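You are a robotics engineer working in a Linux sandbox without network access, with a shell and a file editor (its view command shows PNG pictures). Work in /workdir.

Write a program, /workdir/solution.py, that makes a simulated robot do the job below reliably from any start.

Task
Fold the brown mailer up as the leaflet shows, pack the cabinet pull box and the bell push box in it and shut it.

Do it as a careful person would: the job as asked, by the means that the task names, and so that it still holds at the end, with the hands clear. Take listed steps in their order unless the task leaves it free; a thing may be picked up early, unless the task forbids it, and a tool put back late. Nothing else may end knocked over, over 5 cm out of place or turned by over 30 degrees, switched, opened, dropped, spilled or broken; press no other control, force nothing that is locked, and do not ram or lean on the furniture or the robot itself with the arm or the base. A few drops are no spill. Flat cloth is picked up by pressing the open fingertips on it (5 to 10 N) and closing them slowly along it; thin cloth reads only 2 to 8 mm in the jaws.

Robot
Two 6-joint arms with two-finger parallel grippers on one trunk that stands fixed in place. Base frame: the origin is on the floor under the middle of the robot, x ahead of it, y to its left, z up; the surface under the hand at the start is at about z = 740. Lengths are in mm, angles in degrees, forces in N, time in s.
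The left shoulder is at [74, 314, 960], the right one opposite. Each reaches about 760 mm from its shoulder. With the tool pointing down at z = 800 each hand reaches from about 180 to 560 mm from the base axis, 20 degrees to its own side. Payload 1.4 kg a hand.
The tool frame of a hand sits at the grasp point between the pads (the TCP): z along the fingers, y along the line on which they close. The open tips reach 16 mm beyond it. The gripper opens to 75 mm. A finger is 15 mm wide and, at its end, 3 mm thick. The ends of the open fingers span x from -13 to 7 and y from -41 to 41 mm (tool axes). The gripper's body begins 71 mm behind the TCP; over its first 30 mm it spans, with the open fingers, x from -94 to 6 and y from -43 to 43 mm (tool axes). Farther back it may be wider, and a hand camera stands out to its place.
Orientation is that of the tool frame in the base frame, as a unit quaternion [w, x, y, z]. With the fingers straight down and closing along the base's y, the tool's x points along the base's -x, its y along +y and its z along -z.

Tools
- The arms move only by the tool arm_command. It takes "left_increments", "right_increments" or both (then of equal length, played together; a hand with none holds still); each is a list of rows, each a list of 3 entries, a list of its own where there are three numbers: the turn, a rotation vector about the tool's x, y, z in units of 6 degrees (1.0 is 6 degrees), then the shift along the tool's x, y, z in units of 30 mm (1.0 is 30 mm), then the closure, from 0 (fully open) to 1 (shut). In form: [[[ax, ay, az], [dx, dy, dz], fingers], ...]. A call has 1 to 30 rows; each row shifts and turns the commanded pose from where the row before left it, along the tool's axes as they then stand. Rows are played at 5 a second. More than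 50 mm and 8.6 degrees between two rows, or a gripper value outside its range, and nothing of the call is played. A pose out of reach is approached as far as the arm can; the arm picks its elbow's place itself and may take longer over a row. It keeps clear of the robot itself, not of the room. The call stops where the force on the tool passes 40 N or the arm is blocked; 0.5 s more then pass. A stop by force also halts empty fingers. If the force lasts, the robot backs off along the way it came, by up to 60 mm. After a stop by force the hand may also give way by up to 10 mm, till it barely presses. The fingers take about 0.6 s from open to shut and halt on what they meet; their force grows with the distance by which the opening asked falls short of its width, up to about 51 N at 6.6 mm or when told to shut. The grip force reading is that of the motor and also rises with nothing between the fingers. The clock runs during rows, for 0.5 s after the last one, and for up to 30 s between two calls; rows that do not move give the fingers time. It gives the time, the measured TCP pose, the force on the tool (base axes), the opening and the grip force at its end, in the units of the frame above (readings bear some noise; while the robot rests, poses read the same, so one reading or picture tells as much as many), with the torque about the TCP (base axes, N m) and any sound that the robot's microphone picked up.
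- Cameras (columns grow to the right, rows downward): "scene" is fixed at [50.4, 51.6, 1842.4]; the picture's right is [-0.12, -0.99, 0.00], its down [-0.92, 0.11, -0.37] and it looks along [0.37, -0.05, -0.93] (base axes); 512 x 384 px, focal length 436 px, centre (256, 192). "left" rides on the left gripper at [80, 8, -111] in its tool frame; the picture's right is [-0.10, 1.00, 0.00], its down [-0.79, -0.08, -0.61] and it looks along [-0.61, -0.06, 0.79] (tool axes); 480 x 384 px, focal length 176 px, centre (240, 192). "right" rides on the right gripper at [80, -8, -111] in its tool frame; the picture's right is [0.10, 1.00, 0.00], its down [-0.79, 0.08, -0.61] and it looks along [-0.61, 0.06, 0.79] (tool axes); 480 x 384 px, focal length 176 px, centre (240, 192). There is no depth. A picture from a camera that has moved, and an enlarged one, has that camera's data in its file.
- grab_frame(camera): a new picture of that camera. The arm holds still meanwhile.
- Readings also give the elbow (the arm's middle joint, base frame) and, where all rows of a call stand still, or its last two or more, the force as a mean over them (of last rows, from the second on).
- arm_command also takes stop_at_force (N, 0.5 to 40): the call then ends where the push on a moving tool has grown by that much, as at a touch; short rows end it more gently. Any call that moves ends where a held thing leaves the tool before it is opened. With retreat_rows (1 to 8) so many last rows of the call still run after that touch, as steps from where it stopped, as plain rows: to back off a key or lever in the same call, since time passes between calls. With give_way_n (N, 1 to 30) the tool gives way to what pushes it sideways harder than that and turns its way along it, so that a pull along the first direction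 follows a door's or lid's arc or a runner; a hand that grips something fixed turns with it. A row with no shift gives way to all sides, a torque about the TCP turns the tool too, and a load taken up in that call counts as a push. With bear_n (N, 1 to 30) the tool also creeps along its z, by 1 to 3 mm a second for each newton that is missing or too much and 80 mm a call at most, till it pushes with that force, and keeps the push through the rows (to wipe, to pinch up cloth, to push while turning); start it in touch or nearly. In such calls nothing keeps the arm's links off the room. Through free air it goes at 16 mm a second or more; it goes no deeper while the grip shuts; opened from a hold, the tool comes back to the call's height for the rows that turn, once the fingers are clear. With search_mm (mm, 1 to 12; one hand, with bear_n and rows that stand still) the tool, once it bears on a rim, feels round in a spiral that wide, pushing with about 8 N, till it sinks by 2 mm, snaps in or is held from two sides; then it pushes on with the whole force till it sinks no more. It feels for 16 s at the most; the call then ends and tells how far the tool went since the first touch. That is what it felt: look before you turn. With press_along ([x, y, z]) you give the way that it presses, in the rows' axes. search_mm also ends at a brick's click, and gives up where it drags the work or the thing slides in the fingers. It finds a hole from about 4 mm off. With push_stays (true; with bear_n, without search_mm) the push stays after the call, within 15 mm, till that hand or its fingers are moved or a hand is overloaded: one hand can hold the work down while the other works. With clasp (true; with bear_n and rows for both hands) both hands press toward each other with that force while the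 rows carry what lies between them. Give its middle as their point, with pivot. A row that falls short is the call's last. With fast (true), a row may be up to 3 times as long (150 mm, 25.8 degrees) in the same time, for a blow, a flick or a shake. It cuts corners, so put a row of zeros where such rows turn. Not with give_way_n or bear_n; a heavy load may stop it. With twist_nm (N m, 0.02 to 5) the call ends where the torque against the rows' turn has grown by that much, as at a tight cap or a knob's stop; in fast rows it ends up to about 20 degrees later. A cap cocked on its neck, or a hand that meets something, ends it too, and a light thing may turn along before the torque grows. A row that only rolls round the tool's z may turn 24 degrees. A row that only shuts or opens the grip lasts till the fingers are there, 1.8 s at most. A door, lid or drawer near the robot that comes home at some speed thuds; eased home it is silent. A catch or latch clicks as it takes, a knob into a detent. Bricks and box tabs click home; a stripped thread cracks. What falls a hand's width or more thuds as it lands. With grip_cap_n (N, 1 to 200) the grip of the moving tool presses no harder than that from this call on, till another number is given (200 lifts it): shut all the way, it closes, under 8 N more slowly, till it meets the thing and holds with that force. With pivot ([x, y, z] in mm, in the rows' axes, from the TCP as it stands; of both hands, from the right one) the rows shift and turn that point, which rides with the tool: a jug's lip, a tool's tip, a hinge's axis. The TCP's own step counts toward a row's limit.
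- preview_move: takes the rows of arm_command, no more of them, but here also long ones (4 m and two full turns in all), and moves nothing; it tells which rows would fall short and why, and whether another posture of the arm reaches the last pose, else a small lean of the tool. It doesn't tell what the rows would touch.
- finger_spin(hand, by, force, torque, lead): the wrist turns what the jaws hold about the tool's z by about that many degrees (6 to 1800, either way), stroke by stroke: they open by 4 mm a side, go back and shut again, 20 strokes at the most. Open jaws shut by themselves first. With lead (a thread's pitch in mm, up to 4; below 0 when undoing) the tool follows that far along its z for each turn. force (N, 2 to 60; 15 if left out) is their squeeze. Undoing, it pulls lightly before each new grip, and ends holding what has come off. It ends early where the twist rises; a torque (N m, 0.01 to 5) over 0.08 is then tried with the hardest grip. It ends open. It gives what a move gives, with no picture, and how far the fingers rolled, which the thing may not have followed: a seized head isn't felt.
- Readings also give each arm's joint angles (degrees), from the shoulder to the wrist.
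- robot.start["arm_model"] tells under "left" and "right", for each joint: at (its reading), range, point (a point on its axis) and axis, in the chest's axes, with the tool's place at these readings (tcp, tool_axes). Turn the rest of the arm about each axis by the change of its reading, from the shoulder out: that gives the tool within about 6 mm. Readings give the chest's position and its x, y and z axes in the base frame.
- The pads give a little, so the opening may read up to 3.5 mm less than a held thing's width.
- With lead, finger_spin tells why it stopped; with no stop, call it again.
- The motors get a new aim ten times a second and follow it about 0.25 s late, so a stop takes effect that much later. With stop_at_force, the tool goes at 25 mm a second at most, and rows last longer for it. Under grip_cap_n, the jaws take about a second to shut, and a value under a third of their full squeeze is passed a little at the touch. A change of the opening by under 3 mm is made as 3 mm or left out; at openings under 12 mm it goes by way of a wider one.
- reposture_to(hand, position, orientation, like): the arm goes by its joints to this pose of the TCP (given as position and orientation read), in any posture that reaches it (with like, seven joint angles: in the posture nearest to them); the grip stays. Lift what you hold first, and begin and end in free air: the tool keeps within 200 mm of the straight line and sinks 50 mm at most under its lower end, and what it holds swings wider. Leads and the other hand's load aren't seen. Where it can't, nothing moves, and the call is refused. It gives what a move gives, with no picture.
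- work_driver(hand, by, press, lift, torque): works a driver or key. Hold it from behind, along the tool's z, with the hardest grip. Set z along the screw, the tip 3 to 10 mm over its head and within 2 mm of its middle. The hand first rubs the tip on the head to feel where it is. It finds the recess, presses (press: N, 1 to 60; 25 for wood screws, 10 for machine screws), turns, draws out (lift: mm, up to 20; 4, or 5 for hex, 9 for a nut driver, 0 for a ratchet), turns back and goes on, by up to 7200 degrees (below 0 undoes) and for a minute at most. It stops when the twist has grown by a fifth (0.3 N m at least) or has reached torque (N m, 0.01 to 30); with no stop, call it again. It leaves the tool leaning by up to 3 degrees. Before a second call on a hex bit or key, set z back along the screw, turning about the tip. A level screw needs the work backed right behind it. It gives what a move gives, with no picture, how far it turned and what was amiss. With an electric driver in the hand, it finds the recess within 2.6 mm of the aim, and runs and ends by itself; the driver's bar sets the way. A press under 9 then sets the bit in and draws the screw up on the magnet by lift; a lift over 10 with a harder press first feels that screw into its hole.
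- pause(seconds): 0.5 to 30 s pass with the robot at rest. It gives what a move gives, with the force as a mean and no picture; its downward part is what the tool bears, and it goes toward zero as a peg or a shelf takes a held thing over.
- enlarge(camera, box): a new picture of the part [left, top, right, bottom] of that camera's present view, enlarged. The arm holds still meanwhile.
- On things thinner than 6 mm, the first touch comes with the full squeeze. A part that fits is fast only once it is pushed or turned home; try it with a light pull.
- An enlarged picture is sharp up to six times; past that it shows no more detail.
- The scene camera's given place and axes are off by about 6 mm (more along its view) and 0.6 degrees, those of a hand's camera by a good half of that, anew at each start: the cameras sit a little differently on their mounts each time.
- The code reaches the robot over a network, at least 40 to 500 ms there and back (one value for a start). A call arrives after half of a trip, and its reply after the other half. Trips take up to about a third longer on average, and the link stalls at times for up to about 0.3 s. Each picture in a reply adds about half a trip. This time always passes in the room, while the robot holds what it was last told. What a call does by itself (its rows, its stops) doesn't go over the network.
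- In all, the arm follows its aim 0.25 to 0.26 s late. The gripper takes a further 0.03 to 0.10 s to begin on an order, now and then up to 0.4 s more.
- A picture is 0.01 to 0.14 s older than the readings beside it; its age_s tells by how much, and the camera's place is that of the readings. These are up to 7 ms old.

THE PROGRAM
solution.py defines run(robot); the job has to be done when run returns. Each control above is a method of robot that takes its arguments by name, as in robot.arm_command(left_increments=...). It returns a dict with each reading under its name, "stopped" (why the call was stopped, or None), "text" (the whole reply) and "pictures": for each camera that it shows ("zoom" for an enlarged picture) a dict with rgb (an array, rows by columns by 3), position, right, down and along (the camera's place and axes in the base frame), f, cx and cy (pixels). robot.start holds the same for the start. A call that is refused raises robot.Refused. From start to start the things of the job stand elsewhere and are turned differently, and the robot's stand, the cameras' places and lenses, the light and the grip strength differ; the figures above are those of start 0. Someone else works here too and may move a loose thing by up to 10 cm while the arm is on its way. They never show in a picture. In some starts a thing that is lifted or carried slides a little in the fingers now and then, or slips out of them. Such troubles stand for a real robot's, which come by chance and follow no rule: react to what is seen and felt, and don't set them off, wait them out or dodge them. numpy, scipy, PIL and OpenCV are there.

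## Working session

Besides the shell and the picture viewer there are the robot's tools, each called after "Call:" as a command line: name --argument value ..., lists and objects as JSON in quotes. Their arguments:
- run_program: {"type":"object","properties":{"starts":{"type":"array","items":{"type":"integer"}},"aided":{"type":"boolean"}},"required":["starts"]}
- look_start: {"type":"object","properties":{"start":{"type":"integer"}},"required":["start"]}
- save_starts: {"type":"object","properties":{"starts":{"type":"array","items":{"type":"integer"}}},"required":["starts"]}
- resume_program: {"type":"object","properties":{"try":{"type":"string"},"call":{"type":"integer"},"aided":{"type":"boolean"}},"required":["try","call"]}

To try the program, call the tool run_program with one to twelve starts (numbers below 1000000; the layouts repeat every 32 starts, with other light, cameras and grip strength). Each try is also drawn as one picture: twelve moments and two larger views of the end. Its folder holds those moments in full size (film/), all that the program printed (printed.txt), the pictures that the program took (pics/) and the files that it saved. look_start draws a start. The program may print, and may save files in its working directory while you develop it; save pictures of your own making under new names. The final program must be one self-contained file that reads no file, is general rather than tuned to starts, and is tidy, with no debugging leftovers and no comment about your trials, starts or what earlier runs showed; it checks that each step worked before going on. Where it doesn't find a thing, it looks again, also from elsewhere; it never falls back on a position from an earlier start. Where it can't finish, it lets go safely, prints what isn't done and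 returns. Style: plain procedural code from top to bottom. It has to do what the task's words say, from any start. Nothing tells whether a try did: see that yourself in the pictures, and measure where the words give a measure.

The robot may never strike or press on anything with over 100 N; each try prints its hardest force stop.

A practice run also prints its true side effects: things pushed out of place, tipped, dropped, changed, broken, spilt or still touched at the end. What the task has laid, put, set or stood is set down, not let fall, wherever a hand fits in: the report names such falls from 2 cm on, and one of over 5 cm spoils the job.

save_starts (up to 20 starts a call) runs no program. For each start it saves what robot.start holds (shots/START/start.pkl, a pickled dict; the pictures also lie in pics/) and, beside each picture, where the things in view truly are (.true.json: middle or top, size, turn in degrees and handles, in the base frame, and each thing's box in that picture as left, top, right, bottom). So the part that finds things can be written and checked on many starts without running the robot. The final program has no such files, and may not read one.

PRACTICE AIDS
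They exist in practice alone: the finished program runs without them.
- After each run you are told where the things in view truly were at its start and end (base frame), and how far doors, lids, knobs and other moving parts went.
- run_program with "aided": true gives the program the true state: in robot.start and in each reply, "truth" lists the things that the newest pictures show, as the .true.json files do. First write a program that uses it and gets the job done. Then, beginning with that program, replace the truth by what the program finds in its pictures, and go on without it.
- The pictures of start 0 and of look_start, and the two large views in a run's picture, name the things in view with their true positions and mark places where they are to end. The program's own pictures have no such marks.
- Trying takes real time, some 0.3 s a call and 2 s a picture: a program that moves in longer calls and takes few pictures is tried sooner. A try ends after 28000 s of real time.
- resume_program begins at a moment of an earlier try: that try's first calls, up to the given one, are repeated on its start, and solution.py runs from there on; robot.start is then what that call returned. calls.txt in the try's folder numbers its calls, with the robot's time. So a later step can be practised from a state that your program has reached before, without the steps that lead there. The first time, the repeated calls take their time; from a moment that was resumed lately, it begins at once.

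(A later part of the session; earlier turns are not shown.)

View /workdir/pics/s.png

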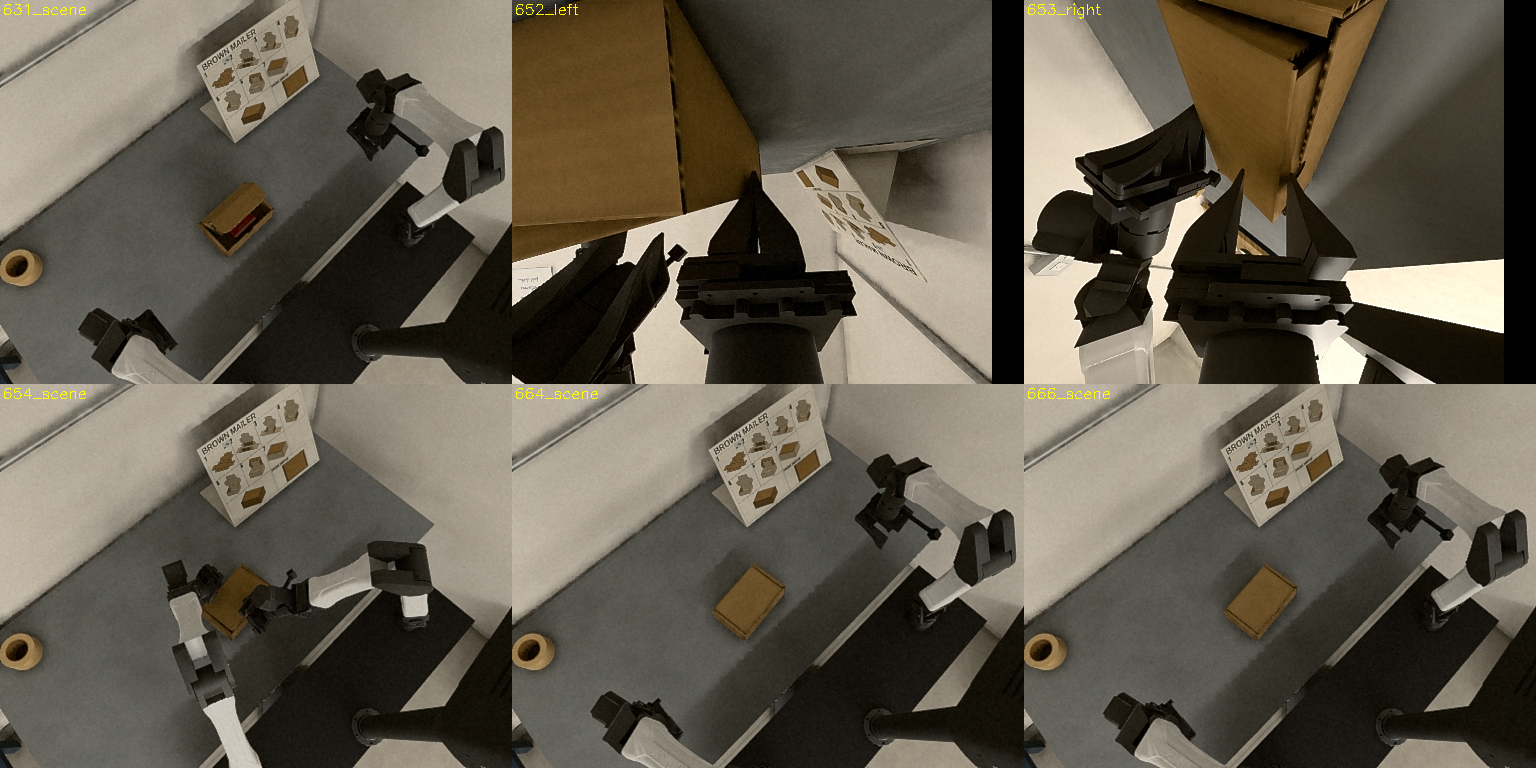

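```bash
cd /workdir && ls -la . dev && wc -l dev/*.py
```

```text
.:
total 148
drwxr-xr-x  8 agent agent  4096 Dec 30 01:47 .
drwxr-xr-x 22 root  root   4096 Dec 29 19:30 ..
drwxr-xr-x  2 agent agent  4096 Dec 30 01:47 __pycache__
-rwxr-xr-x  1 agent agent   409 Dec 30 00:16 b.sh
drwxr-xr-x  2 agent agent  4096 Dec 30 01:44 dev
-rw-r--r--  1 agent agent  3598 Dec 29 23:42 dry.py
-rw-r--r--  1 agent agent   741 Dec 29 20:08 film.py
-rwxr-xr-x  1 agent agent    67 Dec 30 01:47 p.sh
drwxr-xr-x  2 agent agent  4096 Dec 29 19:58 pics
-rwxr-xr-x  1 agent agent   116 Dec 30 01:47 q.sh
-rw-r--r--  1 agent agent  1009 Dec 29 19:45 rect.py
drwxr-xr-x 53 agent agent  4096 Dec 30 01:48 runs
-rw-r--r--  1 agent agent  1070 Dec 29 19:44 sheet.py
drwxr-xr-x 34 agent agent  4096 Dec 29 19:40 shots
-rw-r--r--  1 agent agent 67329 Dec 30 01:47 solution.py
drwxr-xr-x  3 agent agent  4096 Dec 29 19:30 start0
-rw-r--r--  1 agent agent  1150 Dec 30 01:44 t.py
-rw-r--r--  1 agent agent  1334 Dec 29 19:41 tab.py

dev:
total 59648
drwxr-xr-x 2 agent agent     4096 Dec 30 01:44 .
drwxr-xr-x 8 agent agent     4096 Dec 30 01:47 ..
-rw-r--r-- 1 agent agent      737 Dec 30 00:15 aid.py
-rw-r--r-- 1 agent agent     9032 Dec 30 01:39 arm.py
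-rw-r--r-- 1 agent agent     1734 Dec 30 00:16 base.py
-rw-r--r-- 1 agent agent 20291129 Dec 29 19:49 cal11.pkl
-rw-r--r-- 1 agent agent 20290426 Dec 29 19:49 cal15.pkl
-rw-r--r-- 1 agent agent     1007 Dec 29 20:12 cal2.py
-rw-r--r-- 1 agent agent 20290746 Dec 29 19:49 cal27.pkl
-rw-r--r-- 1 agent agent     2383 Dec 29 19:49 calstudy.py
-rw-r--r-- 1 agent agent      869 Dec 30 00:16 check.py
-rw-r--r-- 1 agent agent     5346 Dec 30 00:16 clear.py
-rw-r--r-- 1 agent agent     4912 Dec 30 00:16 dbg.py
-rw-r--r-- 1 agent agent      885 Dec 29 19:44 e1.py
-rw-r--r-- 1 agent agent     3484 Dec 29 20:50 e10.py
-rw-r--r-- 1 agent agent     1591 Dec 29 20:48 e11.py
-rw-r--r-- 1 agent agent     1836 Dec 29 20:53 e12.py
-rw-r--r-- 1 agent agent     1517 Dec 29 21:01 e13.py
-rw-r--r-- 1 agent agent     1181 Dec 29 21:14 e14.py
-rw-r--r-- 1 agent agent      935 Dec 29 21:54 e15.py
-rw-r--r-- 1 agent agent      882 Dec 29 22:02 e16.py
-rw-r--r-- 1 agent agent     1681 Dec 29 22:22 e17.py
-rw-r--r-- 1 agent agent     1500 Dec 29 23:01 e18.py
-rw-r--r-- 1 agent agent      905 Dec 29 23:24 e19.py
-rw-r--r-- 1 agent agent     1191 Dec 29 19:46 e2.py
-rw-r--r-- 1 agent agent      230 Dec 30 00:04 e20.py
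-rw-r--r-- 1 agent agent      897 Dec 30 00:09 e21.py
-rw-r--r-- 1 agent agent     1024 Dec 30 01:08 e22.py
-rw-r--r-- 1 agent agent      841 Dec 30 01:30 e23.py
-rw-r--r-- 1 agent agent      855 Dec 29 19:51 e3.py
-rw-r--r-- 1 agent agent     1602 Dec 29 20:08 e4.py
-rw-r--r-- 1 agent agent      672 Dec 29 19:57 e5.py
-rw-r--r-- 1 agent agent     2177 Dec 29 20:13 e6.py
-rw-r--r-- 1 agent agent     1630 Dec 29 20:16 e7.py
-rw-r--r-- 1 agent agent     2149 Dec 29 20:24 e8.py
-rw-r--r-- 1 agent agent     2393 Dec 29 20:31 e9.py
-rw-r--r-- 1 agent agent     2840 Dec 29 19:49 flatfit.py
-rw-r--r-- 1 agent agent     1439 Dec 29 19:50 fric.py
-rw-r--r-- 1 agent agent    24786 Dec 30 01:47 job.py
-rw-r--r-- 1 agent agent      552 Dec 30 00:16 lib.py
-rw-r--r-- 1 agent agent     4661 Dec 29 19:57 model.py
-rw-r--r-- 1 agent agent     3016 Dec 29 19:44 motion.py
   15 dev/aid.py
  204 dev/arm.py
   65 dev/base.py
   20 dev/cal2.py
   41 dev/calstudy.py
   20 dev/check.py
  115 dev/clear.py
   86 dev/dbg.py
   18 dev/e1.py
   62 dev/e10.py
   18 dev/e11.py
   27 dev/e12.py
   22 dev/e13.py
   15 dev/e14.py
   23 dev/e15.py
   20 dev/e16.py
   28 dev/e17.py
   30 dev/e18.py
   12 dev/e19.py
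   23 dev/e2.py
    5 dev/e20.py
   13 dev/e21.py
   17 dev/e22.py
   13 dev/e23.py
   19 dev/e3.py
   30 dev/e4.py
   11 dev/e5.py
   36 dev/e6.py
   30 dev/e7.py
   42 dev/e8.py
   38 dev/e9.py
   48 dev/flatfit.py
   27 dev/fric.py
  482 dev/job.py
   11 dev/lib.py
   98 dev/model.py
   67 dev/motion.py
 1851 total
```

```bash
cd /workdir && cat b.sh && cat dev/base.py dev/model.py dev/arm.py
```

```text
#!/bin/bash
# b.sh exp.py [run mark]
cd /workdir/dev; cat base.py model.py arm.py clear.py $(ls sight.py job.py 2>/dev/null) dbg.py aid.py "$1" > ../solution.py
if [ -n "$2" ]; then f=$(ls -d /workdir/runs/${2}* | tail -1)/mark_$3.pkl; echo "RESUME = '$(base64 -w0 $f)'" >> ../solution.py; python3 -c "import pickle;print('$f call',pickle.load(open('$f','rb'))['n'])"; fi
python3 -m py_compile ../solution.py
import numpy as np
import cv2
from scipy.ndimage import map_coordinates
from scipy.optimize import least_squares
from scipy.spatial.distance import cdist
from scipy.spatial.transform import Rotation

HANDS = ('left', 'right')
SIDE = {'left': -1, 'right': 1}          # sign of X in the mailer frame
OTHER = {'left': 'right', 'right': 'left'}
UP = np.array([0.0, 0.0, 1.0])


# ---------------------------------------------------------------- geometry
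def unit(v):
    v = np.asarray(v, float)
    return v / np.linalg.norm(v)


def pose(R, p):
    T = np.eye(4)
    T[:3, :3], T[:3, 3] = R, p
    return T


def inv(T):
    return pose(T[:3, :3].T, -T[:3, :3].T @ T[:3, 3])


def rot(axis, degrees):
    x, y, z = unit(axis)
    K = np.array([[0, -z, y], [z, 0, -x], [-y, x, 0]])
    a = np.radians(degrees)
    return np.eye(3) + np.sin(a) * K + (1 - np.cos(a)) * K @ K


def rotvec(R):
    return np.degrees(Rotation.from_matrix(R).as_rotvec())


def twist(d):
    """Pose from a shift (mm) and a rotation vector (degrees)."""
    return pose(Rotation.from_rotvec(np.radians(d[3:])).as_matrix(), d[:3])


def shifted(T, v):
    return pose(T[:3, :3], T[:3, 3] + v)


def axes(z, x=None, y=None):
    """Orientation with the given z, and x or y as near as can be to the one given."""
    z = unit(z)
    if x is not None:
        y = np.cross(z, x)
    x = unit(np.cross(y, z))
    return np.column_stack([x, np.cross(z, x), z])


def between(A, B, s):
    turn = Rotation.from_rotvec(np.radians(rotvec(A[:3, :3].T @ B[:3, :3])) * s).as_matrix()
    return pose(A[:3, :3] @ turn, A[:3, 3] + s * (B[:3, 3] - A[:3, 3]))


def apart(A, B):
    return np.linalg.norm(B[:3, 3] - A[:3, 3]), np.linalg.norm(rotvec(A[:3, :3].T @ B[:3, :3]))

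# ---------------------------------------------------------------- the mailer's shape
# Mailer frame: origin in the middle of the floor (mid thickness), X along its length,
# Y toward the lid, Z up.  Outlines are given for the flat blank.
CARD = 3.0
HALF_X, HALF_Y, WALL = 98.2, 61.5, 66.8


def mirrored(points, sx=1, sy=1):
    return [(sx * x, sy * y) for x, y in points]


def make_panels():
    """name -> (parent, point on the hinge, hinge axis, outline); positive angles fold up."""
    ear = [(94.9, 64.2), (148, 64.6), (151.6, 68), (151.6, 110), (126.7, 123.8), (94.9, 125.8)]
    wing = [(87.1, 130.2), (100, 133.5), (113, 141), (129, 158), (144.2, 181.3), (144.2, 220.2), (87.1, 240.5)]
    corner = [(59.1 + 23 * np.cos(a), 284.8 + 23 * np.sin(a)) for a in np.radians([0, 22, 45, 68, 90])]
    notch = [(10.5 * np.cos(a), -127.7 + 10.5 * np.sin(a)) for a in np.radians([180, 135, 90, 45, 0])]
    flap = [(82.1, 247.6)] + corner
    panels = {
        'floor': (None, (0, 0), (1, 0), [(-HALF_X, -HALF_Y), (HALF_X, -HALF_Y), (HALF_X, HALF_Y), (-HALF_X, HALF_Y)]),
        'front': ('floor', (0, -HALF_Y), (-1, 0), [(-94.9, -127.7)] + notch + [(94.9, -127.7), (94.9, -HALF_Y), (-94.9, -HALF_Y)]),
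        'back': ('floor', (0, HALF_Y), (1, 0), [(-94.9, HALF_Y), (94.9, HALF_Y), (94.9, 128.3), (-94.9, 128.3)]),
        'lid': ('back', (0, 128.3), (1, 0), [(-87.1, 128.3), (87.1, 128.3), (87.1, 247.6), (-87.1, 247.6)]),
        'flap': ('lid', (0, 247.6), (1, 0), flap + mirrored(flap, -1)[::-1]),
    }
    for side, s in (('left', -1), ('right', 1)):
        for name, parent, x, outline in (
                ('front ear', 'front', 94.9, mirrored(ear, 1, -1)[::-1]),
                ('back ear', 'back', 94.9, ear),
                ('wing', 'lid', 87.1, wing),
                ('outer', 'floor', HALF_X, [(HALF_X, -62.3), (165.2, -62.3), (165.2, 62.3), (HALF_X, 62.3)]),
                ('top', side + ' outer', 165.2, [(165.2, -59), (172, -58.7), (172, 58.7), (165.2, 59)]),
                ('inner', side + ' top', 172, [(172, -58.7), (235.8, -55.5), (235.8, 55.5), (172, 58.7)])):
            panels[side + ' ' + name] = (parent, (s * x, 0), (0, -s), mirrored(outline, s)[::s])
    return {k: (p, np.array([*at, 0.0]), np.array([*ax, 0.0]), np.array(o, float)) for k, (p, at, ax, o) in panels.items()}


PANELS = make_panels()
HINGES = [k for k in PANELS if k != 'floor']
SLOTS = [np.array([(x - 2.4, y - 12.8), (x - 2.4, y + 12.8), (x + 2.4, y + 12.8), (x + 2.4, y - 12.8)])
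         for x in (-91.2, 91.2) for y in (-32.1, 32.1)]


def panel_frames(angles):
    """Pose of each panel in the mailer frame; it maps flat coordinates to folded ones."""
    frames = {'floor': np.eye(4)}
    for name in HINGES:
        parent, at, axis, _ = PANELS[name]
        R = rot(axis, angles.get(name, 0.0))
        frames[name] = frames[parent] @ pose(R, at - R @ at)
    return frames


def inside(outline, xy):
    x, y = xy[..., 0, None], xy[..., 1, None]
    a, b = outline, np.roll(outline, -1, 0)
    crosses = (a[:, 1] > y) != (b[:, 1] > y)
    at = a[:, 0] + (y - a[:, 1]) * (b[:, 0] - a[:, 0]) / (b[:, 1] - a[:, 1] + 1e-12)
    return (crosses & (x < at)).sum(-1) % 2 == 1


def make_rim(spacing=5.0):
    """Points along all cut edges: panel number, flat place, outward normal."""
    names = list(PANELS)
    rim = []
    for k, name in enumerate(names):
        for outline in [PANELS[name][3]] + (SLOTS if name == 'floor' else []):
            for a, b in zip(outline, np.roll(outline, -1, 0)):
                length = np.linalg.norm(b - a)
                if length < 7:
                    continue
                n = max(1, int(length / spacing))
                t = (b - a) / length
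                for s in (np.arange(n) + 0.5) / n:
                    rim.append([k, *(a + s * (b - a)), 0, t[1], -t[0], 0])
    rim = np.array(rim)
    covered = lambda d: np.any([inside(PANELS[n][3], rim[:, 1:3] + d * rim[:, 4:6]) for n in names], 0)
    in_slot = np.any([inside(s, rim[:, 1:3] + 0.5 * rim[:, 4:6]) for s in SLOTS], 0)
    keep = ~covered(0.5) | in_slot
    return rim[keep, 0].astype(int), rim[keep, 1:4], rim[keep, 4:7], (covered(4.0) & ~in_slot)[keep]


RIM_PANEL, RIM_AT, RIM_OUT, RIM_SLIT = make_rim()


def camera_pose(pic):
    R = np.column_stack([pic['right'], pic['down'], pic['along']])
    return pose(Rotation.from_matrix(R).as_matrix(), pic['position'])


def apply(T, points):
    return np.asarray(points, float) @ T[:3, :3].T + T[:3, 3]


def to_pixels(pic, q):
    """Camera coordinates -> array column and row."""
    return q[..., :2] / np.maximum(q[..., 2:], 1.0) * pic['f'] + [pic['cx'] - 0.5, pic['cy'] - 0.5]


# ---------------------------------------------------------------- arms
JOINTS = [0, 1, 3, 4, 5, 6]                       # the third listed joint is a dummy
LAG = np.array([0.3, 1.0, 0.8, 0.65, 0.7, 0.6])   # degrees by which friction keeps a joint behind
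STIFF = np.radians([80, 80, 80, 10, 10, 10]) * 1000   # N mm per degree
BACKLASH = np.array([0, 0, 0, 0.24, 0.17, 0.15])
robot = None
last = {}                                         # newest readings
arms = {}


def forward(hand, q):
    """Tool pose, joint axes and joint points for the joint angles q."""
    arm = arms[hand]
    T, ax, pt = np.eye(4), [], []
    for a, p, turn in zip(arm['axis'], arm['point'], q - arm['at']):
        ax.append(T[:3, :3] @ a)
        pt.append(T[:3, :3] @ p + T[:3, 3])
        R = rot(a, turn)
        T = T @ pose(R, p - R @ p)
    return T @ arm['tool'], np.array(ax), np.array(pt)


def inverse(hand, T, q, limits=True):
    """Joint angles near q for the tool pose T, and by how much (mm) they miss it."""
    q = np.array(q, float)
    low, high = arms[hand]['range'].T
    for _ in range(40):
        P, ax, pt = forward(hand, q)
        e = np.r_[T[:3, 3] - P[:3, 3], 2.6 * rotvec(T[:3, :3] @ P[:3, :3].T)]
        if np.linalg.norm(e) < 0.02:
            break
        J = np.vstack([np.cross(ax, P[:3, 3] - pt).T, 149 * ax.T])
        step = np.degrees(np.linalg.solve(J.T @ J + 20 * np.eye(6), J.T @ e))
        q += step * min(1, 25 / np.abs(step).max())
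        if limits:
            q = np.clip(q, low, high)
    return q, np.linalg.norm(e)


def read_pose(hand):
    w, x, y, z = last[hand + '_orientation']
    return pose(Rotation.from_quat([x, y, z, w]).as_matrix(), last[hand + '_position'])


def read_joints(hand):
    return inverse(hand, read_pose(hand), np.array(last[hand + '_joint angles'])[JOINTS], False)[0]


def joint_error(hand, q, offset=None):
    """True minus read joint angles: the zero offsets, and the play taken up by the hand's weight."""
    T, ax, pt = forward(hand, q)
    weight = np.cross(T[:3, :3] @ [-35, 0, -90] + T[:3, 3] - pt, [0, 0, -0.007])
    play = BACKLASH * np.tanh((weight * ax).sum(1) / 0.1)
    return (arms[hand]['offset'] if offset is None else offset) + play


def tool_pose(hand):
    """Where the tool truly is."""
    q = read_joints(hand)
    return forward(hand, q + joint_error(hand, q))[0]


def connect(the_robot):
    global robot
    robot = the_robot
    last.update(robot.start)
    chest = np.array(last['chest position'])
    for hand in HANDS:
        m = robot.start['arm_model'][hand]
        arms[hand] = {k: np.array(m[k], float)[JOINTS] for k in ('axis', 'point', 'at', 'range')}
        arm = arms[hand]
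        arm['axis'] /= np.linalg.norm(arm['axis'], axis=1, keepdims=True)
        arm['point'] += chest
        arm['tool'] = pose(Rotation.from_matrix(np.array(m['tool_axes']).T).as_matrix(), m['tcp'] + chest)
        arm.update(offset=np.zeros(6), mount=np.zeros(6), grip=0.0, trim=np.zeros(6), way=np.zeros(6),
                   lean=np.zeros(6), push=np.zeros(3), tip=TIP, load=np.zeros((0, 4)))
        arm['sent'] = read_pose(hand)
        arm['q'] = read_joints(hand)


def aim(hand):
    """The true pose that the hand was last sent to."""
    q = arms[hand]['q']
    return forward(hand, q + joint_error(hand, q))[0]


def row_to(hand, q):
    """Command that takes the hand to the read joint angles q, leading each joint by its friction."""
    arm = arms[hand]
    T, ax, pt = forward(hand, q)
    lean = np.cross(ax, apply(T, arm['tip']) - pt) @ arm['push'] / STIFF
    arm['way'] = np.clip(arm['way'] + (q + lean - arm['q'] - arm['lean']) / 0.25, -1, 1)
    arm.update(q=q, lean=lean)
    return forward(hand, q + lean + LAG * arm['way'] + arm['trim'])[0], float(np.clip(arm['grip'], 0, 1))


def send(commands, **options):
    """Plays the commands as rows; false where the robot stopped or could not follow them."""
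    rows = {hand: [] for hand in commands}
    for step in zip(*commands.values()):
        gaps = np.array([apart(arms[hand]['sent'], T) for hand, (T, _) in zip(commands, step)]).max(0)
        n = 1 + int(max(gaps[0] / 48, gaps[1] / 8.3))
        for hand, (T, grip) in zip(commands, step):
            for left in range(n, 0, -1):
                D = inv(arms[hand]['sent']) @ between(arms[hand]['sent'], T, 1 / left)
                arms[hand]['sent'] = arms[hand]['sent'] @ D
                rows[hand].append([(rotvec(D[:3, :3]) / 6).tolist(), (D[:3, 3] / 30).tolist(), grip])
            arms[hand]['sent'] = T
    for i in range(0, len(next(iter(rows.values()))), 30):
        reply = robot.arm_command(**{h + '_increments': r[i:i + 30] for h, r in rows.items()}, **options)
        last.update(reply)
        remarks(reply)
        if reply['stopped'] or 'out of reach' in reply['text']:
            for hand in HANDS if reply['stopped'] else rows:
                relax(hand)
            return False
    return True


def relax(hand):
    """Makes the place where the hand is its commanded one."""
    T = read_pose(hand)
    arms[hand].update(sent=T, q=read_joints(hand), trim=np.zeros(6), way=np.zeros(6), lean=np.zeros(6), push=np.zeros(3))
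    try:
        last.update(robot.reposture_to(hand=hand, position=last[hand + '_position'], orientation=last[hand + '_orientation']))
    except robot.Refused as why:
        print('  >> relax', why)


def move(paths, step=30.0, turn=6.0, grip=None, rest=0, push=None, gap=None, **options):
    """Takes hands along true poses (hand -> pose or list of poses), in rows of at most step mm."""
    paths = {h: [p] if isinstance(p, np.ndarray) else list(p) for h, p in paths.items()}
    rows = {h: [] for h in paths}
    now = {h: aim(h) for h in paths}
    if grip is not None:
        for h in paths:
            arms[h]['grip'] = grip
    for goals in zip(*paths.values()):
        gaps = np.array([apart(now[h], T) for h, T in zip(paths, goals)]).max(0)
        more = {h: (push or {}).get(h, arms[h]['push']) - arms[h]['push'] for h in paths}
        n = max(1, int(np.ceil(max(gaps[0] / step, gaps[1] / turn, max(map(np.linalg.norm, more.values())) / 3))))
        for h, T in zip(paths, goals):
            for k in range(1, n + 1):
                if gap is not None:
                    arms[h]['grip'] += (1 - gap / 75 - arms[h]['grip']) / (n + 1 - k)
                arms[h]['push'] = arms[h]['push'] + more[h] / n
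                error = joint_error(h, arms[h]['q'])
                q, miss = inverse(h, between(now[h], T, k / n), arms[h]['q'] + error)
                if miss > 2 and k == n:
                    print('out of reach', h, T[:3, 3].round(), round(miss), q.round())
                rows[h].append(row_to(h, q - joint_error(h, q - error)))
            now[h] = T
    for h in paths:
        rows[h] += [row_to(h, arms[h]['q']) for _ in range(rest)]
    return send(rows, **options)


def settle(*hands, within=1.0, tries=4, most=1.5):
    """Trims the command till the hands have truly got to where they were sent."""
    for _ in range(tries):
        rows = {}
        for hand in hands:
            arm = arms[hand]
            if apart(aim(hand), tool_pose(hand))[0] > within:
                miss = arm['q'] - read_joints(hand)
                off = np.abs(miss) > 0.12
                back = off & (np.sign(miss) * arm['way'] < 0.9)
                arm['way'] = np.where(off, np.sign(miss), arm['way'])
                arm['trim'] = np.clip(arm['trim'] + np.where(off & ~back, miss, 0), -most, most)
                rows[hand] = [row_to(hand, arm['q']) for _ in range(2)]
        if not rows:
            break
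        send(rows)


TIP = np.array([1.5, 0.0, 15.0])                 # end of the shut fingers, tool frame


def tip_at(M, point, z, x=None, y=None, tip=TIP):
    """Tool pose with its tip at a point of the frame M, with axes given in that frame."""
    R = axes(z, x, y)
    return M @ pose(R, np.asarray(point, float) - R @ tip)


def posture(hand, T):
    """Joint angles for the tool pose T from the arm's nominal measures, and the degrees left to the nearest limit."""
    s = SIDE[hand]
    wrist = T[:3, :3] @ [-44.3, 0, -166] + T[:3, 3] - [60, -300 * s, 960]
    yaw = np.degrees(np.arctan2(wrist[1], wrist[0]))
    R = rot(UP, -yaw) @ T[:3, :3]
    pitch = np.degrees(np.arctan2(R[0, 2], R[2, 2]))
    pitch += 360 * (pitch < -60)
    out = np.hypot(*wrist[:2]) - 20 - 74 * np.sin(np.radians(pitch))
    up = wrist[2] - 74 * np.cos(np.radians(pitch))
    span = np.hypot(out, up)
    bend = np.arccos(np.clip((span ** 2 - 264 ** 2 - 252.3 ** 2) / (2 * 264 * 252.3), -1, 1))
    shoulder = np.degrees(np.arctan2(out, up) - np.arctan2(252.3 * np.sin(bend), 264 + 252.3 * np.cos(bend)))
    elbow = np.degrees(bend) + 13.76
    q = np.array([s * yaw, shoulder, elbow, pitch - shoulder - elbow,
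                  90 - s * np.degrees(np.arcsin(R[1, 2])), s * np.degrees(np.arctan2(R[1, 0], R[1, 1]))])
    low, high = arms[hand]['range'].T
    return q, min((q - low).min(), (high - q).min(), (512 - span) / 2)
```

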